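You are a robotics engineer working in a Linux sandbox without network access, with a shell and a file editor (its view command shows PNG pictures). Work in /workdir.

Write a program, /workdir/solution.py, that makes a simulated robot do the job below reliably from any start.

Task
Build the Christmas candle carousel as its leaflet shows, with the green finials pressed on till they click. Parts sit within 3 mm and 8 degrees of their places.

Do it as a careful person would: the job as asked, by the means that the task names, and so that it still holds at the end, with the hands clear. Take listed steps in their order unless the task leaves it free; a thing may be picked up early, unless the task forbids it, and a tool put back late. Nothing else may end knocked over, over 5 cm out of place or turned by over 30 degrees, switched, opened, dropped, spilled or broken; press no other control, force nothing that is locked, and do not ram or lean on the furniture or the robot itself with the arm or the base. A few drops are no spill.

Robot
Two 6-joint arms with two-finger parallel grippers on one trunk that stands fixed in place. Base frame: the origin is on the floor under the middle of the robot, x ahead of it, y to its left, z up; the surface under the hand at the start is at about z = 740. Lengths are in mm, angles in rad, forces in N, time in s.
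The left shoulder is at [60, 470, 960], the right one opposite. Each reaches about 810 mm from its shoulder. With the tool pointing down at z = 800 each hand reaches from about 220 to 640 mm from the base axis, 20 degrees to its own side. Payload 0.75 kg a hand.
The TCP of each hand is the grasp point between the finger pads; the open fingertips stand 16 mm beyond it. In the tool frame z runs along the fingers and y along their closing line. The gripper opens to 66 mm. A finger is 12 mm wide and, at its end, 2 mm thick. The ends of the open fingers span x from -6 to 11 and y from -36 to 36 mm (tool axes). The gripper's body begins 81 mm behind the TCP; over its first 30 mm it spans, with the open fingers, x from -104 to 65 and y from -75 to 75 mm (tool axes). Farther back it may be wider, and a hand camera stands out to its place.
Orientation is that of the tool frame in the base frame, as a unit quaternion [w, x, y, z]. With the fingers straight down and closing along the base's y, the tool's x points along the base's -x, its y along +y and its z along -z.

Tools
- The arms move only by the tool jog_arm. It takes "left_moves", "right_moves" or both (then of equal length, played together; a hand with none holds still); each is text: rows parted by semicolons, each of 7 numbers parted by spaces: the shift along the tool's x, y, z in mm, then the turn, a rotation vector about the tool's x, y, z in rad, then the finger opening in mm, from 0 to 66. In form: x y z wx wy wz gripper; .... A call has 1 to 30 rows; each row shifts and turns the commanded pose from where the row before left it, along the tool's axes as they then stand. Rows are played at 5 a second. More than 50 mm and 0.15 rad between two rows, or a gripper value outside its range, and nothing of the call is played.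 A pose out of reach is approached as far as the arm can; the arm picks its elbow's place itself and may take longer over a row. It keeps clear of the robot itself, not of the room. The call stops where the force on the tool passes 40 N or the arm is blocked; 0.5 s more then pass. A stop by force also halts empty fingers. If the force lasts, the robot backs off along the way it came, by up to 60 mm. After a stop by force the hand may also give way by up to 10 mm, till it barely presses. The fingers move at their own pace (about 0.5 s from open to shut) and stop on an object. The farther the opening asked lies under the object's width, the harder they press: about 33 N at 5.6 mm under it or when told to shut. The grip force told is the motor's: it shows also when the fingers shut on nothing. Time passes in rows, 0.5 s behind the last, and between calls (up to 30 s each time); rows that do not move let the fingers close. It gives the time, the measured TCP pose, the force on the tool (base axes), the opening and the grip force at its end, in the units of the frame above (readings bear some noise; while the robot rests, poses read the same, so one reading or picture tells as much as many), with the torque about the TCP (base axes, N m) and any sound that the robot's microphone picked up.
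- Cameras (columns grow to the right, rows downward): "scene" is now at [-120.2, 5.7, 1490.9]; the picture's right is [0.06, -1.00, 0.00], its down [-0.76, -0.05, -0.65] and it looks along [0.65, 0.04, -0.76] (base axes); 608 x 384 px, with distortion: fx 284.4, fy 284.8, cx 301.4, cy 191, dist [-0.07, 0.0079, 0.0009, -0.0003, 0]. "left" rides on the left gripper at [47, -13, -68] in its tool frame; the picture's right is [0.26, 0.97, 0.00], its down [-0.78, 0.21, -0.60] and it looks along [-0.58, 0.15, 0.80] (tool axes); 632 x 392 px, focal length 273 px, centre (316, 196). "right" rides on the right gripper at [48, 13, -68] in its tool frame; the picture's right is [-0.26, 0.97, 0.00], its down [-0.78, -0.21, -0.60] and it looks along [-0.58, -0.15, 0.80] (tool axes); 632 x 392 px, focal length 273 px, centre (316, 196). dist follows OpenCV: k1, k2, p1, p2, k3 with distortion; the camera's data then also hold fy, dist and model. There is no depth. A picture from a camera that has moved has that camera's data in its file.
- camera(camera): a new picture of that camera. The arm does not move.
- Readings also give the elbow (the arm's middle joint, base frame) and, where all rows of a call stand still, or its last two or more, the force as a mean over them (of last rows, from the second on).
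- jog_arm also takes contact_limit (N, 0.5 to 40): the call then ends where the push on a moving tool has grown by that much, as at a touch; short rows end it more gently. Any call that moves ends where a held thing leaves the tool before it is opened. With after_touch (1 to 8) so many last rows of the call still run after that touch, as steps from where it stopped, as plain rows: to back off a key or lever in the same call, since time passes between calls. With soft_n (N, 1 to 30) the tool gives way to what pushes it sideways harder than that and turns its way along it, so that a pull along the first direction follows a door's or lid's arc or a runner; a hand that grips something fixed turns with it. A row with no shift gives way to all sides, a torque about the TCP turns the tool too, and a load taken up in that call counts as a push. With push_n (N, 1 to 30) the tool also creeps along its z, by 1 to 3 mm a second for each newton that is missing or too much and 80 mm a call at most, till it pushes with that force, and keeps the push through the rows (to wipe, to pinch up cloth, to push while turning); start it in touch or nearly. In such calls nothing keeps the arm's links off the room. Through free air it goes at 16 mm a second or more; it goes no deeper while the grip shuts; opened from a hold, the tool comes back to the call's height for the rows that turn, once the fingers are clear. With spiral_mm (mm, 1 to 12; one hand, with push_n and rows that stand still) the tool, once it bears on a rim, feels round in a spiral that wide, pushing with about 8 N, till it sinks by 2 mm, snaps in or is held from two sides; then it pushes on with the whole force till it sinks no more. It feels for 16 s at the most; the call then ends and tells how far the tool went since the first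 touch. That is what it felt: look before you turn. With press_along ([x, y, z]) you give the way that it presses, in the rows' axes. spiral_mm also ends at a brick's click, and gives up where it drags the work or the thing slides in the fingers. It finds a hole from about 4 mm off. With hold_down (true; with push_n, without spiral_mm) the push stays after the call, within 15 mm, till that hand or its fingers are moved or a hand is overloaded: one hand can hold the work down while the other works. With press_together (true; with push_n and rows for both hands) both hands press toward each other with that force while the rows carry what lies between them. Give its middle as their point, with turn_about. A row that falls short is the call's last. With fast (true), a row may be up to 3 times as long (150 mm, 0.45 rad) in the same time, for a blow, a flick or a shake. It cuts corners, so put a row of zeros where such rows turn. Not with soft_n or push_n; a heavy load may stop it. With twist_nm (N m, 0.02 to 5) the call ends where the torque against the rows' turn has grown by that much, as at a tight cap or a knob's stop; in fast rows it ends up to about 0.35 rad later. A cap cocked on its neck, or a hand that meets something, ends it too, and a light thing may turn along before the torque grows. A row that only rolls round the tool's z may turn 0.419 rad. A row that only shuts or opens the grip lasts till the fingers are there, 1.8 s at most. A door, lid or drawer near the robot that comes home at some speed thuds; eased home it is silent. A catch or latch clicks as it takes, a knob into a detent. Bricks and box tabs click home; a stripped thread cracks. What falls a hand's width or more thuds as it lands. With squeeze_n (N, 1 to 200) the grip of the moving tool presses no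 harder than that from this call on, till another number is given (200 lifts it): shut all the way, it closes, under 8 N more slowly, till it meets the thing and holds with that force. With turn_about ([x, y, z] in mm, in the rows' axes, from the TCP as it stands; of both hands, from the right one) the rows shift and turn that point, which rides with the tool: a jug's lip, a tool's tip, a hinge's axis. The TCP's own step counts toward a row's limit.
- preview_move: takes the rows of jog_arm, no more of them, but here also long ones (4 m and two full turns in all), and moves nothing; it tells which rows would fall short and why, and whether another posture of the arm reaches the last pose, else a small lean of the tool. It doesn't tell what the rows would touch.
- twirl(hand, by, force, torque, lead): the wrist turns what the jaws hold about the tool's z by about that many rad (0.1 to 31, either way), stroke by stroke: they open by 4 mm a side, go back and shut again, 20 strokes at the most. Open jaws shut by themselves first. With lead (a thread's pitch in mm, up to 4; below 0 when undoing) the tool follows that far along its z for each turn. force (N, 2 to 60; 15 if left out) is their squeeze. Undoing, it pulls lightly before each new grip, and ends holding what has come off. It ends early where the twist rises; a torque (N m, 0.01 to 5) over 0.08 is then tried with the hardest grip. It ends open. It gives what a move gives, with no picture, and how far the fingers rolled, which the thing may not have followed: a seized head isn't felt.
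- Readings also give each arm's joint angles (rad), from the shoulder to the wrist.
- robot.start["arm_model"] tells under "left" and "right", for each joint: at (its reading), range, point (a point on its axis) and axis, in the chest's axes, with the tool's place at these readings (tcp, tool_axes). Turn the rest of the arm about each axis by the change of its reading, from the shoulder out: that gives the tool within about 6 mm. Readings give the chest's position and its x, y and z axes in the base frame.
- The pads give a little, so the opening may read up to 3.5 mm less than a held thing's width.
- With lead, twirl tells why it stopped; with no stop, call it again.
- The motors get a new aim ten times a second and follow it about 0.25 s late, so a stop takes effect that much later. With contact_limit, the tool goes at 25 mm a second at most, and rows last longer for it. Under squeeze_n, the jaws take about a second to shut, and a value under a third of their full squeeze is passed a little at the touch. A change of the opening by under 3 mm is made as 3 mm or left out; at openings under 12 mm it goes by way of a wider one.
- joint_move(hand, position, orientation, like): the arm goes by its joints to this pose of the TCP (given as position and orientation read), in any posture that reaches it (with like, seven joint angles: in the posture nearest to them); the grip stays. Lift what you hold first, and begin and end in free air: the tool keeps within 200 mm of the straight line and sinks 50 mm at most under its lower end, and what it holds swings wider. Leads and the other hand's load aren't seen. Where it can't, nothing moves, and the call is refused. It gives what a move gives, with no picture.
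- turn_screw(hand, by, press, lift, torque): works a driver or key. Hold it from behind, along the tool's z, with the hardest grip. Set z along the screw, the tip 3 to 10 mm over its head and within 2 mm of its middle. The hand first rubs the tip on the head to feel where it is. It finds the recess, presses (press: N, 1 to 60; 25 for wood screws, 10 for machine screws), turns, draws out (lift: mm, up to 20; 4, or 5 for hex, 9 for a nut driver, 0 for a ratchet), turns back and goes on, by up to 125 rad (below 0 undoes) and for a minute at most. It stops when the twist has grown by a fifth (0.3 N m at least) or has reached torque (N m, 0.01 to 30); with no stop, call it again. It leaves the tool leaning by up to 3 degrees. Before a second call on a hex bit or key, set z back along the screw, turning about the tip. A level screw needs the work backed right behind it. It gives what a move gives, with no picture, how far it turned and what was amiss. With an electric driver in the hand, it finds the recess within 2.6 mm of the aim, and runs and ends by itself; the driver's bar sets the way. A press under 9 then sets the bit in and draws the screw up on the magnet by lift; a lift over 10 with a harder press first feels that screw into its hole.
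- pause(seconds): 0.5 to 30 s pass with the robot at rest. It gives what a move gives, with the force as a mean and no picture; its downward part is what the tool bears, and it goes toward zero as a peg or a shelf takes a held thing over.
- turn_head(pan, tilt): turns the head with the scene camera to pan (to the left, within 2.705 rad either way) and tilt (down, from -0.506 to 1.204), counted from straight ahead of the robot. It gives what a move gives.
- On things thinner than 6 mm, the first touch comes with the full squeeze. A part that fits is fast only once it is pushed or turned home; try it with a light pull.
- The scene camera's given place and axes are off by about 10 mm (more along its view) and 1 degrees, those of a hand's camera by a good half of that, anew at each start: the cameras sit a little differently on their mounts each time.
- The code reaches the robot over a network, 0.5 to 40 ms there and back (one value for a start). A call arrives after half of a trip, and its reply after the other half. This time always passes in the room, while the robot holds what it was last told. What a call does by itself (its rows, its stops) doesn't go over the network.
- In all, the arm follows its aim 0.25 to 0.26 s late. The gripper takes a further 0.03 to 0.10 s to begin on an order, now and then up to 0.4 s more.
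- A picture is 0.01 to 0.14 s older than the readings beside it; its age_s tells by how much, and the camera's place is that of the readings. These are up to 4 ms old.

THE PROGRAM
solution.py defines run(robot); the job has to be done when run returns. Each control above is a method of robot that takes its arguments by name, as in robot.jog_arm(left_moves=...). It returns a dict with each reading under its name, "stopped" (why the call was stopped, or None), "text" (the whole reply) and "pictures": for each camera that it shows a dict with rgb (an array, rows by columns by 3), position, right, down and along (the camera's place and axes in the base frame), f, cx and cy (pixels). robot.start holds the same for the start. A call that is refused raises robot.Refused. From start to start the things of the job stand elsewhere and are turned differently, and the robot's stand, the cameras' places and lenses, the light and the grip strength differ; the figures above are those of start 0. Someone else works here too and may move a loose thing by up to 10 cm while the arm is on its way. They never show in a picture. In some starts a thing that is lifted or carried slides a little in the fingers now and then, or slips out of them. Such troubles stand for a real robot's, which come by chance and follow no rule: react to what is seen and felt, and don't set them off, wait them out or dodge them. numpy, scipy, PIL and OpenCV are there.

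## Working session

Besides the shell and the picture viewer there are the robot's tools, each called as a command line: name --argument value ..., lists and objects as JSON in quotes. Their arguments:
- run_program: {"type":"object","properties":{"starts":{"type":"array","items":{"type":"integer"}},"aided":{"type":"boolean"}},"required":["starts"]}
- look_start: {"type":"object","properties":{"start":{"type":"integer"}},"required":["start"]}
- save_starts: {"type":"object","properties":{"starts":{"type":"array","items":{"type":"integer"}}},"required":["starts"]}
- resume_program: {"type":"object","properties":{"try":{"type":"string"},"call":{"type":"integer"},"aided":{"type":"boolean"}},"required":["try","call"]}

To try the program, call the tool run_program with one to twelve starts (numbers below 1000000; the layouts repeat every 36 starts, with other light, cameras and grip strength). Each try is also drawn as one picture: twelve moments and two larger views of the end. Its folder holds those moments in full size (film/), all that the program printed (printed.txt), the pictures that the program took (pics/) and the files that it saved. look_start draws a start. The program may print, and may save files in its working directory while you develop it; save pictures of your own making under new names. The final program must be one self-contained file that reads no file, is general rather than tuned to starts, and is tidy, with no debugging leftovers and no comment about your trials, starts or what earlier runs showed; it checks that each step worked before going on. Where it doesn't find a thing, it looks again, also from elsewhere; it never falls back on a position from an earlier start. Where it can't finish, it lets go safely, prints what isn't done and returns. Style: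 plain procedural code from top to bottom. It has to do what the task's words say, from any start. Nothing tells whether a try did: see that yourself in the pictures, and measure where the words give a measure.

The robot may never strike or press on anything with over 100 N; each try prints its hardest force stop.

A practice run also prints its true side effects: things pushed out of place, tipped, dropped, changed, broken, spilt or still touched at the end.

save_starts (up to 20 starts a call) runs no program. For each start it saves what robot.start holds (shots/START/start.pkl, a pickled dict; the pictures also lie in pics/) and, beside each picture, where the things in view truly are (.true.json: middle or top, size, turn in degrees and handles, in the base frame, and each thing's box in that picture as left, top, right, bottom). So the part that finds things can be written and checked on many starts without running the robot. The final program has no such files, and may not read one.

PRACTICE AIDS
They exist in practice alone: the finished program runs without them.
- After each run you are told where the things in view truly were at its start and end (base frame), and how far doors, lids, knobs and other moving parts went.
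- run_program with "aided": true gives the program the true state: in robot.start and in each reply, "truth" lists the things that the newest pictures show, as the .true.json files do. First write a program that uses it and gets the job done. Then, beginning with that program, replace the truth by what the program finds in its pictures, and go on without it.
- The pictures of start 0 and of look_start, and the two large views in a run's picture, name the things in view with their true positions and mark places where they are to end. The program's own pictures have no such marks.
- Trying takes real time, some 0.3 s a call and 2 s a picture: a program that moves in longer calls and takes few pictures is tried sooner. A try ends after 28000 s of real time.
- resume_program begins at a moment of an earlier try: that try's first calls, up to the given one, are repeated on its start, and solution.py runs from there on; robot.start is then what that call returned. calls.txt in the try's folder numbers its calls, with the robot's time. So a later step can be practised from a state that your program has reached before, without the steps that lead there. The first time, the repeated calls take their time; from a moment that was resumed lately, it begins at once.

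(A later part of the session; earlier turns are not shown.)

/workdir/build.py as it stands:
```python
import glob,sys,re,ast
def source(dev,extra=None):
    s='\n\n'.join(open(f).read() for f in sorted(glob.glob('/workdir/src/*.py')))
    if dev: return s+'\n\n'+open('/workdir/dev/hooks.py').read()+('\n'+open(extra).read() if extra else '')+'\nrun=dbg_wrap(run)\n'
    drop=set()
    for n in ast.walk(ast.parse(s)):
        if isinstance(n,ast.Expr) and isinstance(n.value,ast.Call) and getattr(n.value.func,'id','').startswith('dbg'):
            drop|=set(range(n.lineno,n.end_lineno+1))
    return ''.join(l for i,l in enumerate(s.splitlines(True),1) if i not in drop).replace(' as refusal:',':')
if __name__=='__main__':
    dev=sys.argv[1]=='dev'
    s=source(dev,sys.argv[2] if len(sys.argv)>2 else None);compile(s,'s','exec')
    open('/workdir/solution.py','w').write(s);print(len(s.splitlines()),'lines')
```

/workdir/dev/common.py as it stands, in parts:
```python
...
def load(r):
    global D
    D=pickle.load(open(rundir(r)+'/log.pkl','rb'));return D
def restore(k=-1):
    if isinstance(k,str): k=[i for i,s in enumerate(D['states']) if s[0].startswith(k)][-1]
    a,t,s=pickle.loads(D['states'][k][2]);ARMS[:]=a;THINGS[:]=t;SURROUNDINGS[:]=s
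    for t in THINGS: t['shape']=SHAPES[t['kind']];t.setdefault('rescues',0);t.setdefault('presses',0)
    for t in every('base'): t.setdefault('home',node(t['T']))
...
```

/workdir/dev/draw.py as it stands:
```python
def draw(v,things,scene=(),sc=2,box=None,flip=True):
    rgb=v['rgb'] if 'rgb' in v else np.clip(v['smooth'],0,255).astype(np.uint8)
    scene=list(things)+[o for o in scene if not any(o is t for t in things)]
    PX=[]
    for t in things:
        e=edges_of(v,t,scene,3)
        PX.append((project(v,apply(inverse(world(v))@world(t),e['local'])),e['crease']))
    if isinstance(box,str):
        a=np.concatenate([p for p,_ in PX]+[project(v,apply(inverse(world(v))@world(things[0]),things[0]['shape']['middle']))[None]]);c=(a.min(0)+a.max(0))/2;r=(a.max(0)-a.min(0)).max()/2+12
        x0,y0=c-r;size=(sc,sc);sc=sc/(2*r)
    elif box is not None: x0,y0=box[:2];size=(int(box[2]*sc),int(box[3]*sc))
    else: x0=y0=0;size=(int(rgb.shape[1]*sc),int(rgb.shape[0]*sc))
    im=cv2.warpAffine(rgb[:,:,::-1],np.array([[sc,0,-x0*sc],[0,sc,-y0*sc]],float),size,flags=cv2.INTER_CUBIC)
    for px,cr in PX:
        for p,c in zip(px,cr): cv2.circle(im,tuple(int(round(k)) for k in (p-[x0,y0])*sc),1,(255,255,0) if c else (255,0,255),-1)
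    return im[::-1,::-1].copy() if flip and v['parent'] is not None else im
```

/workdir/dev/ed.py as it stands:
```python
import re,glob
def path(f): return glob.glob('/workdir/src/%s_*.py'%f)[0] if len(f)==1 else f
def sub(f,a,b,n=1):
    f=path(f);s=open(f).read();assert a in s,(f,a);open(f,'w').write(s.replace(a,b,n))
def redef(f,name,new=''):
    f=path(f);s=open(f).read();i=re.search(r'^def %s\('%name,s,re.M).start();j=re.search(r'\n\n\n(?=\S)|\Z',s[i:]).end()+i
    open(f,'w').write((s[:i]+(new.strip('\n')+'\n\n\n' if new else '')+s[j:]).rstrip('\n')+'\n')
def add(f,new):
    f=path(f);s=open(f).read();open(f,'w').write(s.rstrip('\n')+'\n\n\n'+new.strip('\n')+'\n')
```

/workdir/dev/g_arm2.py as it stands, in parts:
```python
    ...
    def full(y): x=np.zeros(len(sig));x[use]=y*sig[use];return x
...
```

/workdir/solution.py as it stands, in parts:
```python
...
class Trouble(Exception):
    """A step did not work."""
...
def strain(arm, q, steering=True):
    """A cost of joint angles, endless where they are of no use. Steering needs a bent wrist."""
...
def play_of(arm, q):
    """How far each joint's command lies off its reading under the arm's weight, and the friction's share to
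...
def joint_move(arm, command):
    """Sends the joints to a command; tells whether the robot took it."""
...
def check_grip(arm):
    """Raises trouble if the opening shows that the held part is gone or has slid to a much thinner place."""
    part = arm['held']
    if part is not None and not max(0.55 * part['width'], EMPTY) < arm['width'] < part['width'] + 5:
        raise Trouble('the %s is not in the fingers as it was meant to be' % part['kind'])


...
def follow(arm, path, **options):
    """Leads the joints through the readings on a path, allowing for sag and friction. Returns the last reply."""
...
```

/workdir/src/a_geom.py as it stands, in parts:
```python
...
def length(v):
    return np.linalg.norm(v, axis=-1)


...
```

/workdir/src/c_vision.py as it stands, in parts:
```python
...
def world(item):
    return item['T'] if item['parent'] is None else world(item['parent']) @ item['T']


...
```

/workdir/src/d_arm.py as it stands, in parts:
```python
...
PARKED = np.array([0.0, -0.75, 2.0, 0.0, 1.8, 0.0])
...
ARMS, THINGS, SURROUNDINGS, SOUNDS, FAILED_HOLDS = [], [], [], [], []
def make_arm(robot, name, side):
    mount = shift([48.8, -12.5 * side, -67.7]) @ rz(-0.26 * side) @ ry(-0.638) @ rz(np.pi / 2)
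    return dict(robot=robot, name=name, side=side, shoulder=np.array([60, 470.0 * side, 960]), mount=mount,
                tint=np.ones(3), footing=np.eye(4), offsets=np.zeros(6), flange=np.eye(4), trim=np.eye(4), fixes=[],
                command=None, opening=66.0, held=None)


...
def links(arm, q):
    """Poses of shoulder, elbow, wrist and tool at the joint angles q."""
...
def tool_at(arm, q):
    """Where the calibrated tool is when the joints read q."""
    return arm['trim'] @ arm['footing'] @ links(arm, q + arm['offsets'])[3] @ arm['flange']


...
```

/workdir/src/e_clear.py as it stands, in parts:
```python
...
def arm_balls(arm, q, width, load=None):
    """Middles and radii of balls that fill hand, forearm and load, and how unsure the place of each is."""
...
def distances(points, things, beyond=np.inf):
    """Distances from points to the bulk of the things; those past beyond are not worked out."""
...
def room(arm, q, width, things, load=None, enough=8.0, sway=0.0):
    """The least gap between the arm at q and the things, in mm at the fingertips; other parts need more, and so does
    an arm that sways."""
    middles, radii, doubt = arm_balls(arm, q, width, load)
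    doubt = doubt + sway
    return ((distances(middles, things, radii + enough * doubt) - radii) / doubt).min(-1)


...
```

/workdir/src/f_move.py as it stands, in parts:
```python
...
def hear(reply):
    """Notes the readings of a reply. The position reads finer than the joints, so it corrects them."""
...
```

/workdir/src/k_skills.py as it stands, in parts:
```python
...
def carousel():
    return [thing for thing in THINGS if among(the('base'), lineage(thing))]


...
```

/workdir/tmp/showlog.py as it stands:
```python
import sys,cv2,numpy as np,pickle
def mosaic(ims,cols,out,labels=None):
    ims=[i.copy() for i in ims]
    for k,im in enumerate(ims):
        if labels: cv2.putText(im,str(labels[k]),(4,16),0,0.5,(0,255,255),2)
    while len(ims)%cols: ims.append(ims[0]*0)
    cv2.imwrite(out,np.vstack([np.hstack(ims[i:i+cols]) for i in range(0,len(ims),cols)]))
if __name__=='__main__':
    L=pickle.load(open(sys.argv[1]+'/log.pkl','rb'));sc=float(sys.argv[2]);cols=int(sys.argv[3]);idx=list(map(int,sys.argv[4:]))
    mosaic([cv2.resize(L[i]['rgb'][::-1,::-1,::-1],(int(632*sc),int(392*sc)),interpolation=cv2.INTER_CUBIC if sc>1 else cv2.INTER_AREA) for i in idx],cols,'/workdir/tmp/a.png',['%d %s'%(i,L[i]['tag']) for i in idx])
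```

```bash
cd /workdir/dev; export OMP_NUM_THREADS=1; cat > t_hit.py <<'E'
from common import *
D=load('37_241');restore('s17')
hear(D['moves'][953][2]);a=ARMS[1];q0=a['q']
print(D['moves'][955][2].get('time'),D['moves'][953][2]['time'],D['moves'][956][2]['time']);print(D['moves'][956][2]['text'])
for s in np.arange(0,.42,.02):
    q=q0+s*(PARKED-q0);m,r,d=arm_balls(a,q,66);g=distances(m,carousel())-r;k=g.argmin()
    print('%.2f'%s,tool_at(a,q)[:3,3],'gap %.1f'%g.min(),k,m[k],'room',room(a,q,66,carousel(),None,14,1.5))
print([(t['kind'],world(t)[:3,3].round()) for t in carousel()])
E
python3 t_hit.py; sed -n 955,959p ../runs/037_start241/calls.txt; ls ../runs/037_start241/ ../runs/037_start241/film
```

```text
None 1284.5 1288.0
time: 1288.0
left_position: [485.6, 357.6, 824.6]
left_orientation: [-0.003, 0.696, 0.718, 0.001]
left_contact_force: [-1.4, -0.3, -7.3]
left_wrist_torque: [-0.05, -0.29, -0.01]
left_gripper_width: 33.0
left_grip_force: 0.1
left_joint angles: [0.26, 0.494, 0.0, 1.684, -0.005, 0.967, -1.278]
left_elbow: [247.8, 419.9, 1196.0]
right_position: [201.9, -470.0, 1116.4]
right_orientation: [0.048, -0.004, 0.999, 0.001]
right_contact_force: [6.9, 2.2, 5.6]
right_wrist_torque: [-0.1, -0.3, -0.06]
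right_gripper_width: 66.0
right_grip_force: 0.0
right_joint angles: [-0.005, -0.752, 0.0, 1.998, 0.003, 1.799, -0.012]
right_elbow: [-101.0, -469.1, 1220.0]
chest position: [0.2, -0.0, 960.0]
chest axes: [[1.0, 0.0, 0.0], [0.0, 1.0, 0.0], [0.0, 0.0, 1.0]]
head pan, tilt: [0.0, 0.85]
heard: pop, pop, thud, thud, thud, thud
stops so far: 3, the hardest at 46 N
0.00 [369.94 206.94 860.62] gap 79.9 71 [387.32 113.11 907.09] room 13.999999318858361
0.02 [384.03 195.17 872.21] gap 70.1 71 [399.41 101.62 919.92] room 13.999999318858361
0.04 [397.5  182.71 883.71] gap 64.9 71 [410.93  89.49 932.66] room 13.999999318858361
0.06 [410.31 169.57 895.11] gap 53.3 56 [428.89 115.21 910.24] room 13.999999318858361
0.08 [422.43 155.8  906.39] gap 45.6 56 [439.83 101.23 922.15] room 13.999999318858361
0.10 [433.83 141.44 917.55] gap 41.0 50 [453.56  95.94 926.37] room 13.94777899960743
0.12 [444.49 126.51 928.55] gap 39.3 38 [468.63  94.31 926.26] room 13.999999318858361
0.14 [454.39 111.06 939.4 ] gap 40.6 20 [482.44  89.4  927.5 ] room 13.999999318858361
0.16 [463.5   95.14 950.08] gap 46.6 6 [492.59  76.38 934.82] room 13.999999318858361
0.18 [471.8   78.78 960.56] gap 49.5 2 [503.19  62.46 948.97] room 13.999999318858361
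0.20 [479.27  62.03 970.84] gap 46.2 2 [510.18  44.86 959.17] room 13.999999318858361
0.22 [485.91  44.92 980.91] gap 52.2 2 [516.31  26.92 969.16] room 13.999999318858361
0.24 [491.7   27.51 990.75] gap 64.8 0 [523.17  10.31 980.65] room 13.999999318858361
0.26 [ 496.62    9.84 1000.34] gap 80.1 6 [522.64 -12.94 985.02] room 13.999999318858361
0.28 [ 500.68   -8.04 1009.68] gap 89.2 6 [526.03 -31.56 994.35] room 13.999999318858361
0.30 [ 503.87  -26.09 1018.76] gap 99.9 6 [ 528.53  -50.33 1003.41] room 13.999999318858361
0.32 [ 506.18  -44.27 1027.55] gap 110.3 7 [ 487.14  -16.5  1010.3 ] room 13.999999318858361
0.34 [ 507.62  -62.52 1036.06] gap 117.9 7 [ 488.97  -34.53 1018.74] room 13.999999318858361
0.36 [ 508.19  -80.8  1044.27] gap 127.7 7 [ 489.94  -52.59 1026.88] room 13.999999318858361
0.38 [ 507.9   -99.07 1052.16] gap 139.3 7 [ 490.03  -70.65 1034.73] room 13.999999318858361
0.40 [ 506.75 -117.28 1059.74] gap 152.3 7 [ 489.26  -88.65 1042.26] room 13.999999318858361
[('base', array([549.,  45., 740.])), ('pillar', array([619.,  22., 760.])), ('pillar', array([527., -25., 760.])), ('pillar', array([572., 114., 760.])), ('pillar', array([480.,  68., 760.])), ('platform', array([549.,  45., 778.])), ('singer', array([524.,  62., 778.])), ('singer', array([577.,  59., 778.])), ('singer', array([548.,  14., 778.])), ('finial', array([572., 114., 881.])), ('finial', array([527., -25., 880.])), ('cross', array([549.,  44., 872.])), ('finial', array([619.,  22., 880.]))]
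955 1291.8 s joint_move
956 1292.6 s joint_move
957 1294.5 s jog_arm
958 1295.3 s jog_arm
959 1296.0 s jog_arm
../runs/037_start241/:
calls.txt
film
film.png
log.pkl
log.txt
pics
printed.txt
solution.py

../runs/037_start241/film:
00_0s.png
01_44s.png
02_120s.png
03_221s.png
04_340s.png
05_680s.png
06_842s.png
07_1167s.png
08_1436s.png
09_1772s.png
10_2419s.png
11_2623s.png
```

```bash
cd /workdir/dev; export OMP_NUM_THREADS=1; cat > t_jm.py <<'E'
from common import *
ARMS[:]=[make_arm(None,'left',1),make_arm(None,'right',-1)]
rows=[];ids=[]
for d in sorted(glob.glob('/workdir/runs/%s_start*'%sys.argv[1])):
    if not os.path.exists(d+'/log.pkl'): continue
    D=pickle.load(open(d+'/log.pkl','rb'));last=None
    for i,(n,k,r) in enumerate(D['moves']):
        if 'left_joint angles' not in r: continue
        if n=='joint_move' and last is not None and not r['stopped']:
            a=ARMS[k['hand']=='right'];m=-a['side']
            g=lambda r:np.array(r[a['name']+'_joint angles'])[[0,1,3,4,5,6]]*[m,1,1,m,1,m]
            q0,q1=g(last),g(r)
            T=links(a,np.linspace(q0,q1,21))[3];P=T[:,:3,3];u=P[-1]-P[0]
            s=np.clip((P-P[0])@u/max(u@u,1e-6),0,1);bul=length(P-P[0]-s[:,None]*u).max()
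            sink=min(P[0,2],P[-1,2])-P[:,2].min()
            up=T[0,2,:3];tilt=np.arccos(np.clip(T[:,2,:3]@up,-1,1))
            rows.append((r['time']-last['time'],np.abs(q1-q0).max(),length(np.diff(P,axis=0)).sum(),bul,sink,lastn=='joint_move' and lasti==i-1,last[a['name']+'_grip_force']>5,tilt.max(),tilt[-1],length(np.diff(P,axis=0)).max()*20,*q0,*q1));ids.append((d[14:],i+1,a['name']))
        last,lastn,lasti=r,n,i
pickle.dump((np.array(rows),ids),open('/workdir/tmp/jm.pkl','wb'))
E
python3 t_jm.py '03[3467]' && python3 - <<'E'
import pickle,numpy as np,cv2
R,ids=pickle.load(open('/workdir/tmp/jm.pkl','rb'));print(len(R),(R[:,3]>200).sum(),(R[:,4]>50).sum(),(R[:,3]>150).sum(),(R[:,4]>30).sum())
im=np.full((700,1400,3),255,np.uint8)
for r in R[R[:,5]>0]:
    c=(0,0,255) if r[3]>195 else (0,160,0) if r[4]>45 else (255,0,0) if r[6] else (0,0,0)
    cv2.circle(im,(int(r[1]*120),int(700-r[0]*90)),1+2*(c[2]+c[1]>0),c,-1);cv2.circle(im,(700+int(r[9]*.5),int(700-r[0]*90)),1+2*(c[2]+c[1]>0),c,-1)
cv2.imwrite('/workdir/tmp/a.png',im)
E
```

```text
16057 104 19 440 87
```

View /workdir/tmp/a.png

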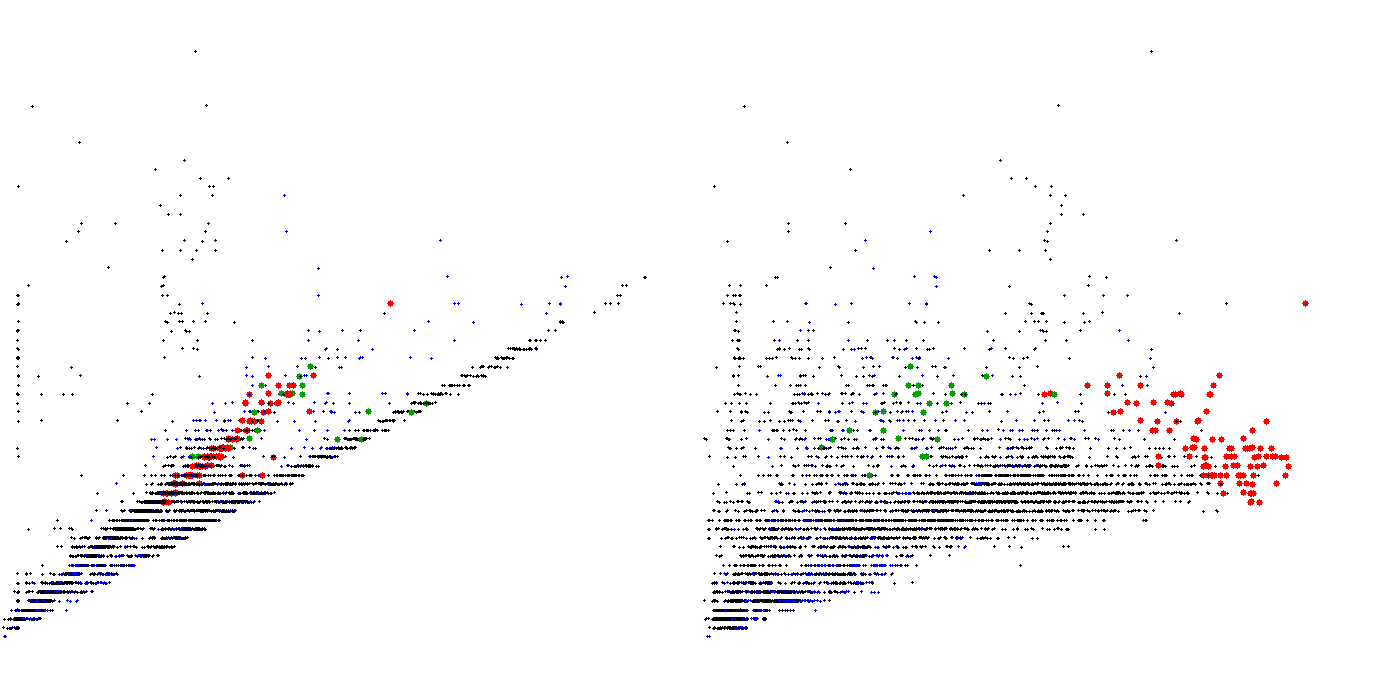

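```bash
cd /workdir/dev; export OMP_NUM_THREADS=1; cat > t_jm2.py <<'E'
import pickle,numpy as np,cv2
from scipy.optimize import least_squares
np.set_printoptions(precision=2,suppress=True,linewidth=200)
R,ids=pickle.load(open('/workdir/tmp/jm.pkl','rb'));k=R[:,5]>0
dq=np.abs(R[:,16:22]-R[:,10:16])
f=lambda x:R[:,0]-x[0]-(dq*x[1:]).max(1)
x=least_squares(lambda x:f(x)[k&(R[:,6]==0)],[.8,1,1,1,.7,.7,.7],loss='cauchy',f_scale=.06).x;print(x)
e=f(x)
for name,col,edges,sel in (('bulge',3,[0,50,100,150,170,180,190,200,210,220,240,400],(R[:,6]==0)&(R[:,4]<20)),('sink',4,[-1,5,20,30,40,45,50,60,200],(R[:,6]==0)&(R[:,3]<170)),('held bulge',3,[0,20,50,100,150,200,400],R[:,6]>0),('held tilt',7,[0,.1,.2,.25,.3,.5,1,2,3.2],R[:,6]>0)):
  for a,b in zip(edges,edges[1:]):
    s=k&sel&(R[:,col]>=a)&(R[:,col]<b)
    if s.sum(): print(name,a,b,s.sum(),np.percentile(e[s],[5,50,80,95]))
ex=R[:,7]-R[:,8]
for a,b in zip([0,.02,.05,.1,.15,.2,.3],[.02,.05,.1,.15,.2,.3,3]):
    s=k&(R[:,6]>0)&(ex>=a)&(ex<b)
    if s.sum(): print('held excess',a,b,s.sum(),np.percentile(e[s],[5,50,80,95]))
i=ids.index(('037_start241',957,'right'));print(R[i],e[i])
pickle.dump(e,open('/workdir/tmp/jme.pkl','wb'))
E
python3 t_jm2.py
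```

```text
[0.74 1.13 1.11 1.11 1.12 1.12 0.73]
bulge 0 50 5081 [-0.07 -0.01  0.07  0.15]
bulge 50 100 1192 [-0.08  0.02  0.07  0.17]
bulge 100 150 818 [-0.09  0.    0.06  1.63]
bulge 150 170 115 [-0.11 -0.01  0.05  0.16]
bulge 170 180 45 [-0.14 -0.04  0.01  0.21]
bulge 180 190 38 [-0.1  -0.04  0.03  0.14]
bulge 190 200 44 [-0.11 -0.02  0.02  0.04]
bulge 200 210 24 [-0.1  -0.    0.02  0.13]
bulge 210 220 25 [-0.09 -0.02  0.09  0.33]
bulge 220 240 28 [-0.09  0.    0.05  0.14]
bulge 240 400 6 [-0.06 -0.    0.01  0.02]
sink -1 5 7038 [-0.08 -0.01  0.07  0.18]
sink 5 20 168 [-0.08 -0.01  0.04  0.06]
sink 20 30 71 [-0.08  0.    0.03  0.05]
sink 30 40 30 [-0.07 -0.02  0.03  0.05]
sink 40 45 16 [-0.05  0.03  0.04  0.05]
sink 45 50 6 [-0.08 -0.03 -0.01  0.07]
sink 50 60 4 [-0.06 -0.04 -0.    0.04]
sink 60 200 12 [-0.08  0.01  0.08  0.22]
held bulge 0 20 973 [-0.08 -0.01  0.04  0.09]
held bulge 20 50 302 [-0.07  0.03  0.34  0.84]
held bulge 50 100 141 [-0.04  0.11  0.44  0.96]
held bulge 100 150 23 [-0.08  0.03  0.29  0.91]
held bulge 150 200 1 [0.02 0.02 0.02 0.02]
held tilt 0 0.1 232 [-0.1  -0.01  0.03  0.06]
held tilt 0.1 0.2 479 [-0.08 -0.01  0.04  0.09]
held tilt 0.2 0.25 52 [-0.07  0.01  0.07  0.12]
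held tilt 0.25 0.3 260 [-0.06 -0.03  0.06  0.07]
held tilt 0.3 0.5 140 [-0.07  0.02  0.1   0.45]
held tilt 0.5 1 103 [-0.09  0.01  0.07  0.82]
held tilt 1 2 172 [-0.03  0.32  0.67  1.02]
held tilt 2 3.2 2 [0.35 0.43 0.48 0.5 ]
held excess 0 0.02 1361 [-0.08 -0.01  0.07  0.42]
held excess 0.02 0.05 22 [-0.07  0.06  0.75  1.17]
held excess 0.05 0.1 24 [-0.07  0.07  0.25  0.63]
held excess 0.1 0.15 7 [0.03 0.19 0.45 0.45]
held excess 0.15 0.2 11 [-0.08  0.1   0.5   0.94]
held excess 0.2 0.3 10 [0.09 0.33 0.56 0.89]
held excess 0.3 3 5 [0.64 0.88 0.94 1.05]
[   3.5     1.91  936.54  238.61    0.      0.      0.      0.76    0.76 1091.64    1.18    1.15    0.52   -0.19    0.62    0.27   -0.01   -0.75    2.      0.      1.8    -0.01] 0.6329444533747353
```

```bash
cd /workdir/dev; export OMP_NUM_THREADS=1; cat > t_jm3.py <<'E'
from common import *
ARMS[:]=[make_arm(None,'left',1),make_arm(None,'right',-1)]
for d in sorted(glob.glob('/workdir/runs/*_start*')):
    if not os.path.exists(d+'/log.pkl') or 'STOPPED' not in open(d+'/log.txt').read(): continue
    D=pickle.load(open(d+'/log.pkl','rb'));last=None
    for i,(n,k,r) in enumerate(D['moves']):
        if 'left_joint angles' not in r: continue
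        if n=='joint_move' and last is not None and r['stopped']:
            a=ARMS[k['hand']=='right'];m=-a['side']
            g=lambda r:np.array(r)[[0,1,3,4,5,6]]*[m,1,1,m,1,m]
            q0,q,q1=g(last[a['name']+'_joint angles']),g(r[a['name']+'_joint angles']),g(k['like'])
            T=links(a,np.linspace(q0,q1,401))[3];P=T[:,:3,3];u=P[-1]-P[0]
            s=np.clip((P-P[0])@u/max(u@u,1e-6),0,1);bul=length(P-P[0]-s[:,None]*u).max()
            p=links(a,q)[3][:3,3];j=length(P-p).argmin()
            print(d[14:],i+1,a['name'],re.search(r'(\d+) N|$',r['stopped'])[1],'bulge %.0f at %.2f'%(bul,j/400),'dev',(p-P[j]).round(),'dq',q-(q0+j/400*(q1-q0)),'of',(q1-q0).round(1))
        last=r
E
python3 t_jm3.py | sort -k6 -n -r | head -50
```

```text
Traceback (most recent call last):
  File "/workdir/dev/t_jm3.py", line 4, in <module>
    if not os.path.exists(d+'/log.pkl') or 'STOPPED' not in open(d+'/log.txt').read(): continue
                                                            ~~~~^^^^^^^^^^^^^^
FileNotFoundError: [Errno 2] No such file or directory: '/workdir/runs/004_start0/log.txt'
```

```bash
cd /workdir/dev; export OMP_NUM_THREADS=1; sed -i "s#if not os.path.exists(d+'/log.pkl') or#if not os.path.exists(d+'/log.pkl') or not os.path.exists(d+'/log.txt') or#" t_jm3.py; python3 t_jm3.py | sort -k6 -n -r | head -42
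```

```text
025_start103 821 left 47 bulge 174 at 0.84 dev [-3. -6.  7.] dq [ 0.01 -0.04  0.02 -0.05  0.01  0.04] of [ 1.8 -0.3  0.6 -0.1  0.3  0.3]
025_start103 881 left 40 bulge 173 at 0.80 dev [-5. -8.  4.] dq [ 0.   -0.03  0.02 -0.04  0.02  0.02] of [ 1.8 -0.3  0.6 -0.1  0.3  0.3]
025_start103 857 left 44 bulge 173 at 0.84 dev [-4. -7.  5.] dq [ 0.01 -0.04  0.02 -0.06  0.02  0.04] of [ 1.8 -0.3  0.6 -0.1  0.3  0.4]
025_start103 845 left 40 bulge 173 at 0.82 dev [-3. -6.  6.] dq [ 0.01 -0.03  0.01 -0.05  0.02  0.03] of [ 1.8 -0.3  0.6 -0.1  0.3  0.3]
025_start103 833 left 54 bulge 173 at 0.85 dev [-3. -6.  6.] dq [ 0.01 -0.04  0.02 -0.04  0.01  0.03] of [ 1.8 -0.3  0.6 -0.1  0.3  0.3]
025_start103 869 left 40 bulge 172 at 0.83 dev [-4. -4.  6.] dq [ 0.02 -0.04  0.01 -0.05  0.01  0.04] of [ 1.8 -0.3  0.6 -0.1  0.3  0.3]
034_start228 3 right 61 bulge 138 at 0.67 dev [-0.  0. -5.] dq [-0.    0.01  0.01  0.    0.   -0.03] of [-1.  -1.6  1.4  0.  -0.1 -1. ]
025_start103 810 left 42 bulge 104 at 0.87 dev [ -3. -11.   2.] dq [ 0.02 -0.03  0.02 -0.07  0.02  0.04] of [ 1.6 -0.3  0.6 -0.5  0.2  0.1]
037_start247 337 left 44 bulge 28 at 0.18 dev [2. 1. 1.] dq [-0.    0.01 -0.01  0.03  0.   -0.02] of [-0.3 -0.5  0.2  0.5 -0.1 -0.4]
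037_start247 338 left 40 bulge 19 at 0.16 dev [-7. -8. -5.] dq [-0.02  0.01  0.01  0.04 -0.   -0.03] of [-0.3 -0.5  0.1  0.4 -0.1 -0.3]
034_start228 4 right 40 bulge 15 at 0.20 dev [-3.  2. -5.] dq [ 0.01 -0.    0.02  0.01 -0.   -0.05] of [-0.3 -0.5  0.5 -0.  -0.  -0.3]
037_start247 339 left 44 bulge 14 at 0.21 dev [-7. -6. -3.] dq [-0.02 -0.01  0.03  0.04 -0.01 -0.04] of [-0.2 -0.4  0.1  0.3 -0.1 -0.2]
029_start195 419 right 40 bulge 11 at 0.22 dev [-2. -2.  0.] dq [ 0.   -0.01  0.01  0.01  0.01 -0.01] of [ 0.  -0.4  0.1 -0.  -0.   0. ]
033_start364 1154 left 42 bulge 10 at 0.28 dev [-2.  1. -0.] dq [-0.   -0.01  0.01  0.    0.    0.  ] of [ 0.  -0.4  0.1 -0.  -0.   0. ]
029_start199 1668 right 47 bulge 6 at 0.89 dev [-0. -2. -1.] dq [-0.01 -0.01  0.01  0.   -0.02 -0.03] of [ 0.   0.2  0.3  0.  -0.4 -0.1]
025_start107 754 left 58 bulge 4 at 0.11 dev [ -3. -10.   3.] dq [-0.02 -0.08  0.13 -0.02 -0.18  0.29] of [ 0.  -0.2  0.4 -0.  -0.6  1.1]
037_start241 887 right 45 bulge 3 at 0.26 dev [-1. -2.  0.] dq [ 0.   -0.01  0.02 -0.    0.    0.  ] of [-0.  -0.2  0.  -0.  -0.   0. ]
037_start241 761 right 46 bulge 3 at 0.37 dev [-1. -0. -0.] dq [ 0.    0.   -0.   -0.    0.01  0.  ] of [ 0.  -0.2  0.  -0.   0.   0. ]
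037_start241 760 right 40 bulge 3 at 0.04 dev [-1. -1.  0.] dq [-0.   -0.02  0.03  0.   -0.01 -0.  ] of [ 0.  -0.2  0.   0.  -0.   0. ]
036_start289 766 right 40 bulge 3 at 0.20 dev [-1. -1. -0.] dq [-0.   -0.01  0.01 -0.    0.    0.  ] of [ 0.  -0.2  0.   0.  -0.   0. ]
036_start289 68 right 44 bulge 3 at 0.22 dev [-1. -2.  0.] dq [ 0.   -0.01  0.02 -0.   -0.    0.  ] of [-0.  -0.2  0.  -0.  -0.   0. ]
033_start253 90 right 42 bulge 3 at 0.28 dev [-1. -1.  0.] dq [ 0.   -0.01  0.02  0.   -0.    0.  ] of [-0.  -0.2  0.  -0.  -0.   0. ]
033_start253 65 right 41 bulge 3 at 0.37 dev [-1. -1. -0.] dq [ 0.    0.   -0.    0.    0.01  0.  ] of [-0.  -0.2  0.  -0.  -0.   0. ]
031_start217 98 right 42 bulge 3 at 0.41 dev [-1. -2.  0.] dq [ 0.   -0.01  0.01  0.    0.    0.  ] of [-0.  -0.2  0.  -0.  -0.   0. ]
031_start217 175 right 40 bulge 3 at 0.38 dev [-1. -0.  0.] dq [ 0.   -0.01  0.01  0.   -0.    0.  ] of [-0.  -0.2  0.  -0.  -0.   0. ]
030_start238 830 right 45 bulge 3 at 0.27 dev [-2. -1. -0.] dq [ 0.   -0.01  0.01 -0.    0.    0.  ] of [ 0.  -0.2  0.   0.  -0.   0. ]
030_start238 827 right 40 bulge 3 at 0.21 dev [-1. -2.  0.] dq [-0.   -0.01  0.02  0.01 -0.   -0.  ] of [ 0.  -0.2  0.   0.  -0.   0. ]
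029_start199 2264 right 88 bulge 3 at 0.64 dev [-1. -1.  0.] dq [-0.   -0.    0.   -0.02  0.    0.03] of [-0.   0.4 -0.1 -0.   0.   0. ]
036_start289 767 right 43 bulge 2 at 0.37 dev [-1. -2. -0.] dq [-0.   -0.01  0.01  0.    0.   -0.  ] of [ 0.  -0.2  0.   0.  -0.   0. ]
029_start199 2250 right 40 bulge 2 at 0.85 dev [ 2. -0. -0.] dq [-0.   -0.    0.    0.01 -0.01  0.  ] of [-0.   0.2  0.1  0.  -0.3 -0. ]
031_start208 562 right None bulge 1 at 0.81 dev [-1. -1.  0.] dq [ 0.   -0.    0.    0.    0.01  0.  ] of [-0.  -0.2  0.  -0.  -0.   0. ]
025_start107 826 left 57 bulge 1 at 0.01 dev [ 3.  0. -1.] dq [-0.    0.02 -0.03 -0.    0.03 -0.06] of [ 0.1  0.2 -0.   0.   0.  -0. ]
025_start107 814 left 49 bulge 1 at 0.00 dev [ 3. -1. -0.] dq [-0.    0.01 -0.02 -0.01  0.02 -0.04] of [ 0.   0.2 -0.   0.   0.  -0. ]
025_start107 802 left 54 bulge 1 at 0.00 dev [ 3. -1. -0.] dq [-0.    0.02 -0.02 -0.01  0.03 -0.05] of [ 0.   0.2 -0.   0.   0.  -0. ]
025_start107 790 left 56 bulge 1 at 0.00 dev [ 3.  0. -0.] dq [-0.    0.02 -0.02 -0.    0.03 -0.06] of [ 0.1  0.2 -0.   0.   0.  -0. ]
025_start107 778 left 48 bulge 1 at 0.00 dev [ 3. -1. -1.] dq [-0.    0.02 -0.03 -0.01  0.03 -0.05] of [ 0.   0.2 -0.   0.   0.  -0. ]
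025_start107 766 left 54 bulge 1 at 0.00 dev [ 3. -1. -1.] dq [-0.01  0.02 -0.02 -0.    0.03 -0.06] of [ 0.   0.2 -0.   0.   0.  -0. ]
```

```bash
cd /workdir/dev; export OMP_NUM_THREADS=1; cat >> t_jm2.py <<'E'
print('-----')
x=least_squares(lambda x:f(x)[k&(R[:,6]>0)],[.8,1,1,1,1,1,1],loss='cauchy',f_scale=.06).x;print(x)
e=f(x);s=k&(R[:,6]>0);print(np.percentile(e[s],[5,50,80,95,98,99]))
for i in np.nonzero(s&(e>.3))[0][:25]: print(ids[i],'%.2f'%e[i],R[i,[3,4,7,8]],R[i,10:16],R[i,16:22]-R[i,10:16])
E
python3 t_jm2.py | sed -n '/-----/,$p'; grep -n "1288.0\|1284.5" ../runs/037_start241/calls.txt; cat resume.py
```

```text
-----
[0.73 1.12 1.12 1.13 1.24 1.14 0.75]
[-0.09  0.    0.08  0.38  0.81  0.95]
('033_start217', 305, 'left') 0.43 [27.13  0.28  0.74  0.74] [-0.2   0.89  0.62 -0.09  1.85  2.77] [-0.93 -0.38  0.64  1.08 -0.62 -4.73]
('033_start217', 761, 'left') 0.60 [34.12 15.72  1.66  1.66] [-0.66  0.13  1.91 -0.05  0.82  0.28] [ 0.42  0.58 -0.58 -1.26  0.81 -1.24]
('033_start219', 236, 'right') 1.08 [51.62  0.    0.88  0.66] [ 1.13 -0.75  2.   -0.61  0.55  0.87] [-0.6   1.58 -1.1   1.44  0.77 -2.38]
('033_start221', 373, 'left') 0.38 [31.37 16.61  0.34  0.2 ] [-0.78  0.32  1.74  0.78  0.72 -1.5 ] [ 0.09  0.4  -0.78 -1.47  0.37  2.79]
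('033_start242', 387, 'left') 0.49 [44.82 34.55  0.43  0.21] [-0.86  0.5   1.2   0.65  1.43 -1.78] [ 0.16  0.28 -0.37 -1.34 -0.37  2.91]
('033_start242', 962, 'left') 2.12 [46.98  0.    1.8   1.8 ] [-0.16  0.03  2.64 -1.64  0.71 -0.74] [-0.58  0.47 -1.36  0.88 -0.07  1.69]
('033_start242', 1045, 'left') 0.42 [111.29   0.     1.62   1.62] [-0.07  0.04  2.58 -0.79  0.67 -0.69] [-1.27  0.49 -1.44  2.06  0.48 -1.25]
('033_start243', 269, 'left') 0.41 [42.93  1.92  0.66  0.46] [-1.04  0.12  1.72  0.47  1.52 -2.6 ] [ 0.49  0.69 -0.77 -1.28 -0.1   4.34]
('033_start243', 752, 'left') 0.37 [46.75  2.87  1.58  1.58] [-0.92  0.33  2.12  0.9   0.99  0.7 ] [ 0.4   0.32 -1.04 -1.77  0.61  1.29]
('033_start248', 899, 'left') 0.34 [65.93  1.82  1.6   1.6 ] [-0.19  0.33  2.11 -0.49  1.13 -0.42] [-1.02  0.29 -0.9   1.56  0.26 -1.48]
('033_start253', 296, 'left') 0.34 [27.1   0.24  0.78  0.78] [-0.2   0.86  0.66 -0.08  1.8   2.77] [-0.92 -0.33  0.56  1.07 -0.57 -4.71]
('033_start253', 798, 'left') 0.38 [36.72 13.68  1.59  1.59] [-0.67  0.15  1.86 -0.03  0.91  0.24] [ 0.42  0.6  -0.61 -1.28  0.75 -1.23]
('033_start253', 978, 'left') 0.83 [34.78  9.46  0.69  0.19] [-0.6   0.45  1.63  0.65  1.22 -2.2 ] [ 0.27  0.54 -1.18 -1.31  0.49  3.79]
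('033_start328', 451, 'left') 0.31 [30.76  7.12  0.3   0.12] [-0.74  0.69  1.13  0.86  1.11 -1.74] [ 0.06  0.25 -0.7  -1.18 -0.05  2.08]
('033_start328', 933, 'right') 0.67 [25.27  0.    0.36  0.29] [ 0.71  0.1   1.45  0.5   0.29 -0.85] [-0.32  0.85 -0.55  0.71  0.88 -0.97]
('033_start364', 457, 'left') 0.49 [32.86  8.86  0.31  0.12] [-0.74  0.74  1.04  0.84  1.2  -1.78] [ 0.06  0.19 -0.59 -1.16 -0.16  2.11]
('033_start364', 913, 'right') 1.15 [62.23  0.    0.93  0.74] [ 1.16 -0.75  1.99 -0.89  0.56  1.08] [-0.73  1.65 -1.16  1.79  0.57 -2.66]
('034_start222', 611, 'left') 0.64 [34.57  0.    1.7   1.7 ] [-0.1   0.02  2.17 -0.69  1.29 -0.54] [-0.29  0.84 -1.16 -0.39  0.06  2.31]
('034_start222', 655, 'left') 2.68 [79.75  0.    1.91  1.87] [-0.79 -0.    2.45  1.91  0.51  0.58] [-0.37  0.67 -1.41 -0.99  0.95 -2.39]
('034_start223', 425, 'left') 0.62 [41.04 27.14  0.31  0.1 ] [-0.78  0.61  1.06  0.78  1.27 -1.35] [ 0.04  0.17 -0.17 -1.32 -0.57  2.21]
('034_start223', 839, 'right') 0.37 [36.66  9.94  0.69  0.69] [ 1.17  0.58  1.05 -0.74  1.52  1.96] [-0.78 -0.29  0.08  1.6  -0.29 -3.6 ]
('034_start224', 596, 'left') 0.34 [78.1   0.    2.13  2.13] [-1.13  0.57  1.85  0.96  1.2  -2.24] [ 0.47 -0.34 -0.78 -1.47 -0.51 -0.2 ]
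('034_start224', 766, 'left') 0.40 [23.96  0.    1.63  1.63] [-0.7   0.54  1.42  0.58  1.66  0.83] [-0.46  0.03 -0.2   0.36 -0.38 -2.63]
('034_start225', 643, 'left') 0.59 [50.83  2.04  1.62  1.62] [-0.77  0.23  1.91  0.31  1.7   0.31] [ 0.29  0.56 -1.3  -1.19  0.02  1.18]
('034_start225', 693, 'left') 0.87 [53.35  0.    1.7   1.7 ] [-0.72  0.07  2.15  0.6   1.49  0.62] [-0.54  0.65 -1.19  0.31  0.15 -2.53]
950:950 1284.5 s jog_arm
951:951 1284.5 s camera
953:953 1288.0 s joint_move
# resume.py RUN TAG 'code'  -> builds solution.py that restores the state and runs code
from common import *
import base64,zlib,subprocess
D=load(sys.argv[1]);tag,call,state=[s for s in D['states'] if s[0]==sys.argv[2]][-1]
code=sys.argv[3] if len(sys.argv)>3 else 'build(robot)'
open('/workdir/tmp/x_resume.py','w').write(f'''
import base64,zlib
def run(robot):
    a,t,s=pickle.loads(zlib.decompress(base64.b64decode({base64.b64encode(zlib.compress(state))!r})))
    ARMS[:]=a;THINGS[:]=t;SURROUNDINGS[:]=s
    for x in THINGS: x['shape']=SHAPES[x['kind']];x.setdefault('rescues',0);x.setdefault('presses',0)
    the('base').setdefault('home',node(the('base')['T']))
    for x in ARMS:
        x['robot']=robot
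        for k,v in make_arm(robot,x['name'],x['side']).items(): x.setdefault(k,v)
    SOUNDS[:]=['snap']*sum(x['seated'] and x['presses']>0 for x in every('finial'))
    DBG['calls']={call}
    {code}
''')
subprocess.run(['python3','/workdir/build.py','dev','/workdir/tmp/x_resume.py']);print(rundir(sys.argv[1]),'call',call)
```

```bash
cd /workdir/dev; export OMP_NUM_THREADS=1; cat > t_jm4.py <<'E'
from common import *
ARMS[:]=[make_arm(None,'left',1),make_arm(None,'right',-1)]
R,ids=pickle.load(open('/workdir/tmp/jm.pkl','rb'));e=pickle.load(open('/workdir/tmp/jme.pkl','rb'));k=R[:,5]>0
T=links(ARMS[0],np.linspace(R[:,10:16],R[:,16:22],9))[3];st=T-np.linspace(T[0],T[-1],9)
far,low,tip=length(st[...,:3,3]).max(0),-st[...,2,3].min(0),length(st[...,2,:3]).max(0)
h=R[:,6]>0
ed=[0,.03,.06,.1,.15,.2,.25,.3,.4,.6,2]
for a,b in zip(ed,ed[1:]):
    s=k&h&(tip>=a)&(tip<b)
    if s.sum(): print('tip',a,b,s.sum(),np.percentile(e[s],[5,50,80,95,100]),(e[s]>.25).sum())
print('split',len(R),(far>120).sum(),(low>35).sum(),(h&(tip>.12)).sum())
s=k&~h&(far<120)&(low<35);print(s.sum(),(e[s]>.25).sum())
for i in np.nonzero(s&(e>.25)&(e<1.2))[0][::6][:30]: print(ids[i],'%.2f'%e[i],R[i,10:16],R[i,16:22])
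E
python3 t_jm4.py
```

```text
tip 0 0.03 929 [-0.08 -0.01  0.03  0.09  0.33] 1
tip 0.03 0.06 88 [-0.08 -0.    0.04  0.08  0.09] 0
tip 0.06 0.1 82 [-0.07  0.01  0.04  0.1   0.12] 0
tip 0.1 0.15 48 [-0.1   0.01  0.06  0.12  0.22] 0
tip 0.15 0.2 45 [-0.07  0.03  0.12  0.25  0.31] 3
tip 0.2 0.25 37 [-0.04  0.04  0.15  0.38  0.67] 5
tip 0.25 0.3 21 [-0.05  0.08  0.21  0.36  0.52] 4
tip 0.3 0.4 62 [-0.03  0.17  0.33  0.46  0.65] 18
tip 0.4 0.6 76 [0.02 0.39 0.56 0.8  1.36] 55
tip 0.6 2 52 [0.44 0.86 1.01 2.13 3.1 ] 51
split 16057 1251 325 412
6554 208
('033_start206', 365, 'right') 0.36 [-0.   -0.75  2.01  0.    1.6  -0.  ] [ 0.04 -1.1   2.09 -0.02  1.6   0.03]
('033_start253', 1088, 'right') 0.88 [ 0.   -0.75  2.   -0.    1.6  -0.  ] [ 0.15 -0.82  1.91  0.03  1.36  0.15]
('034_start223', 1012, 'right') 0.31 [-0.   -0.75  2.    0.    1.6  -0.  ] [ 0.06 -0.08  1.71  0.02  1.13  0.09]
('034_start230', 994, 'right') 0.29 [ 0.   -0.75  2.    0.01  1.6   0.  ] [ 0.   -0.9   2.04  0.01  1.6   0.  ]
('036_start228', 277, 'right') 0.25 [ 0.   -0.86  2.   -0.    1.85 -0.  ] [ 0.61 -0.85  2.    0.7   1.33 -1.66]
('036_start236', 234, 'right') 0.49 [ 1.    0.8   1.08 -0.24  0.63  0.14] [ 1.    0.2   1.22 -0.23  0.64  0.14]
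('036_start264', 187, 'right') 0.26 [ 0.01 -0.85  2.   -0.    1.85  0.  ] [ 0.71 -0.85  2.    0.    1.42 -0.1 ]
('036_start264', 918, 'right') 0.28 [ 0.01 -0.85  2.   -0.    1.85  0.  ] [ 0.56 -0.85  2.    1.19  0.71 -1.9 ]
('036_start272', 3, 'right') 0.31 [1.15 0.9  0.39 0.   1.86 1.15] [ 1.15 -0.85  2.    0.    1.86  1.15]
('036_start276', 908, 'right') 0.26 [-0.01 -0.85  2.    0.    1.85 -0.01] [ 0.41 -0.85  2.    0.8   1.43 -1.52]
('036_start288', 239, 'right') 0.49 [ 1.02  0.81  1.03 -0.21  0.67  0.27] [ 1.02  0.21  1.18 -0.21  0.68  0.28]
('036_start289', 495, 'right') 0.26 [ 0.   -0.85  2.    0.    1.85 -0.  ] [ 0.01 -1.21  2.08 -0.01  1.85  0.01]
('037_start240', 388, 'right') 0.39 [ 0.   -0.76  2.    0.    1.8   0.  ] [ 0.02 -0.9   2.04 -0.01  1.8   0.01]
('037_start247', 189, 'right') 0.40 [ 0.   -0.75  2.    0.    1.8  -0.  ] [ 0.01 -0.93  1.95  0.    2.02  0.01]
('037_start272', 772, 'right') 0.30 [ 0.   -0.76  2.   -0.    1.8  -0.01] [ 0.96 -0.75  2.    0.07  0.5  -0.3 ]
('037_start274', 508, 'right') 0.84 [-0.01 -0.75  2.    0.    1.8  -0.01] [ 0.2  -0.77  1.76  0.64  1.61 -1.27]
('037_start297', 283, 'right') 0.30 [-0.01 -0.75  2.    0.    1.8  -0.01] [ 0.59 -0.75  2.    0.87  1.3  -1.87]
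('037_start300', 412, 'right') 0.27 [ 0.   -0.75  2.    0.    1.8   0.  ] [ 0.76 -0.75  2.    0.7   1.29 -1.5 ]
```

```bash
cd /workdir/dev; export OMP_NUM_THREADS=1; python3 - <<'E'
from ed import *
redef('f','swing','''
def strays(arm, q):
    """Whether the tool, with all joints turning evenly to q, would stray so far from the straight way, or tip its load
    so much, that the robot might go another way of its own."""
    poses = links(arm, np.linspace(arm['q'], q, 9))[3]
    off = poses - np.linspace(poses[0], poses[-1], 9)
    return (length(off[:, :3, 3]).max() > 150 or off[:, 2, 3].min() < -35
            or arm['held'] is not None and length(off[:, 2, :3]).max() > 0.14)


def swing(arm, q, halvings=5):
    """Turns all joints evenly to q; tells whether they went. What does not go as one joint move goes in halves or
    in rows."""
    check_grip(arm)
    if strays(arm, q):
        return swing(arm, (arm['q'] + q) / 2, halvings) and swing(arm, q, halvings)
    sag, friction = play_of(arm, q)
    if joint_move(arm, q + sag + np.sign(q - arm['q']) * friction):
        return True
    path = np.linspace(arm['q'], q, int(np.abs((q - arm['q']) * [3, 3, 2, 1, 1, 1]).max() / 0.08) + 3)
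    if np.isinf(strain(arm, path)).any():
        return halvings and swing(arm, path.mean(0), halvings - 1) and swing(arm, q, halvings - 1)
    if follow(arm, path[1:])['stopped']:
        raise Trouble('the %s arm was stopped on its way' % arm['name'])
    return np.abs(arm['q'] - q).max() < 0.05
''')
E
python3 resume.py 37_241 s17 "hear(robot.pause(seconds=0.5));a=ARMS[1];q0=a['q'];dbg(q0);look_from_head(robot)
    def jm(q): joint_move(a,q+play_of(a,q)[0]+np.sign(q-a['q'])*play_of(a,q)[1])
    dbg('halves');swing(a,PARKED);look_from_head(robot)
    for f in (.6,.75,.85,1):
        for s in (.5,.3,.2,.1,0): jm(q0+s*(PARKED-q0))
        P=links(a,np.linspace(q0,q0+f*(PARKED-q0),21))[3][:,:3,3];u=unit(P[-1]-P[0]);dbg('fraction',f,length(np.cross(P-P[0],u)).max());jm(q0+f*(PARKED-q0))
    look_from_head(robot);print('\\\\n'.join(DBG['log']))"; tail -12 ../solution.py | cut -c1-200
```

```text
2338 lines
/workdir/runs/037_start241 call 930
        for k,v in make_arm(robot,x['name'],x['side']).items(): x.setdefault(k,v)
    SOUNDS[:]=['snap']*sum(x['seated'] and x['presses']>0 for x in every('finial'))
    DBG['calls']=930
    hear(robot.pause(seconds=0.5));a=ARMS[1];q0=a['q'];dbg(q0);look_from_head(robot)
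    def jm(q): joint_move(a,q+play_of(a,q)[0]+np.sign(q-a['q'])*play_of(a,q)[1])
    dbg('halves');swing(a,PARKED);look_from_head(robot)
    for f in (.6,.75,.85,1):
        for s in (.5,.3,.2,.1,0): jm(q0+s*(PARKED-q0))
        P=links(a,np.linspace(q0,q0+f*(PARKED-q0),21))[3][:,:3,3];u=unit(P[-1]-P[0]);dbg('fraction',f,length(np.cross(P-P[0],u)).max());jm(q0+f*(PARKED-q0))
    look_from_head(robot);print('\\n'.join(DBG['log']))

run=dbg_wrap(run)
```

resume_program --try "037_start241" --call 952

```text
start 241: the program ran to its end; ended at 1322 s after 31 calls; force stops 3, the hardest at 44 N; side effects: none; picture: runs/038_start241/film.png
truly, at the start (base frame, mm): turned pillar middle [636.0, 386.0, 811.0], turned -90.0 degrees; carousel candle middle [582.0, 386.0, 782.0], turned -90.0 degrees; turned pillar middle [636.0, 332.0, 811.0], turned -90.0 degrees; carousel candle middle [582.0, 332.0, 782.0], turned -90.0 degrees; turned pillar middle [636.0, 278.0, 811.0], turned -90.0 degrees; carousel candle middle [582.0, 278.0, 782.0], turned -90.0 degrees; turned pillar middle [636.0, 224.0, 811.0], turned -90.0 degrees; carousel candle middle [582.0, 224.0, 782.0], turned -90.0 degrees; carol singer middle [513.0, 296.0, 783.0], turned 141.0 degrees; carol singer middle [592.0, 446.0, 749.0], turned -2.0 degrees; carol singer middle [475.0, 168.0, 749.0], turned -169.0 degrees; carousel platform middle [646.0, -134.0, 831.0], turned -81.0 degrees; red top cross middle [482.0, -181.0, 769.0], turned -81.0 degrees; wooden rotor middle [634.0, -275.0, 776.0], turned -81.0 degrees; green finial middle [513.0, 430.0, 748.0], turned 54.0 degrees; green finial middle [482.0, 242.0, 766.0], turned -26.0 degrees
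truly, at the end (base frame, mm): turned pillar middle [489.0, 35.0, 826.0], turned -110.0 degrees; carousel candle middle [426.0, -36.0, 777.0], turned -151.0 degrees; turned pillar middle [574.0, 96.0, 827.0], turned -130.0 degrees; carousel candle middle [581.0, 333.0, 782.0], turned -90.0 degrees; turned pillar middle [550.0, -49.0, 826.0], turned -115.0 degrees; carousel candle middle [581.0, 279.0, 782.0], turned -90.0 degrees; turned pillar middle [634.0, 11.0, 826.0], turned 177.0 degrees; carousel candle middle [580.0, 225.0, 782.0], turned -90.0 degrees; carol singer middle [566.0, -8.0, 805.0], turned 87.0 degrees; carol singer middle [533.0, 35.0, 805.0], turned -52.0 degrees; carol singer middle [586.0, 42.0, 805.0], turned 126.0 degrees; carousel platform middle [562.0, 23.0, 846.0], turned -113.0 degrees; red top cross middle [562.0, 23.0, 868.0], turned -73.0 degrees; wooden rotor middle [634.0, -275.0, 776.0], turned -81.0 degrees; green finial middle [485.0, 358.0, 766.0], turned -148.0 degrees; green finial middle [634.0, 11.0, 892.0], turned 136.0 degrees
[c931 v-1] [ 1.18  1.16  0.51 -0.19  0.63  0.27]\n[c932 v0] halves\n[c933 v0] FRICTION STOPPED stopped (right hand): the force on the tool passed its limit at 43 N (the readings are from after the stop); the commanded pose is now the measured one [ 0.46  0.82 -0.56 -0.07 -0.47  0.1 ]\n[c941 v1] fraction 0.60 98.41\n[c947 v1] fraction 0.75 147.20\n[c953 v1] fraction 0.85 182.57\n[c959 v1] fraction 1 238.26
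[c961 v2] END calls 961 robot s 1322.00 real 39.39 cpu 1.58
```

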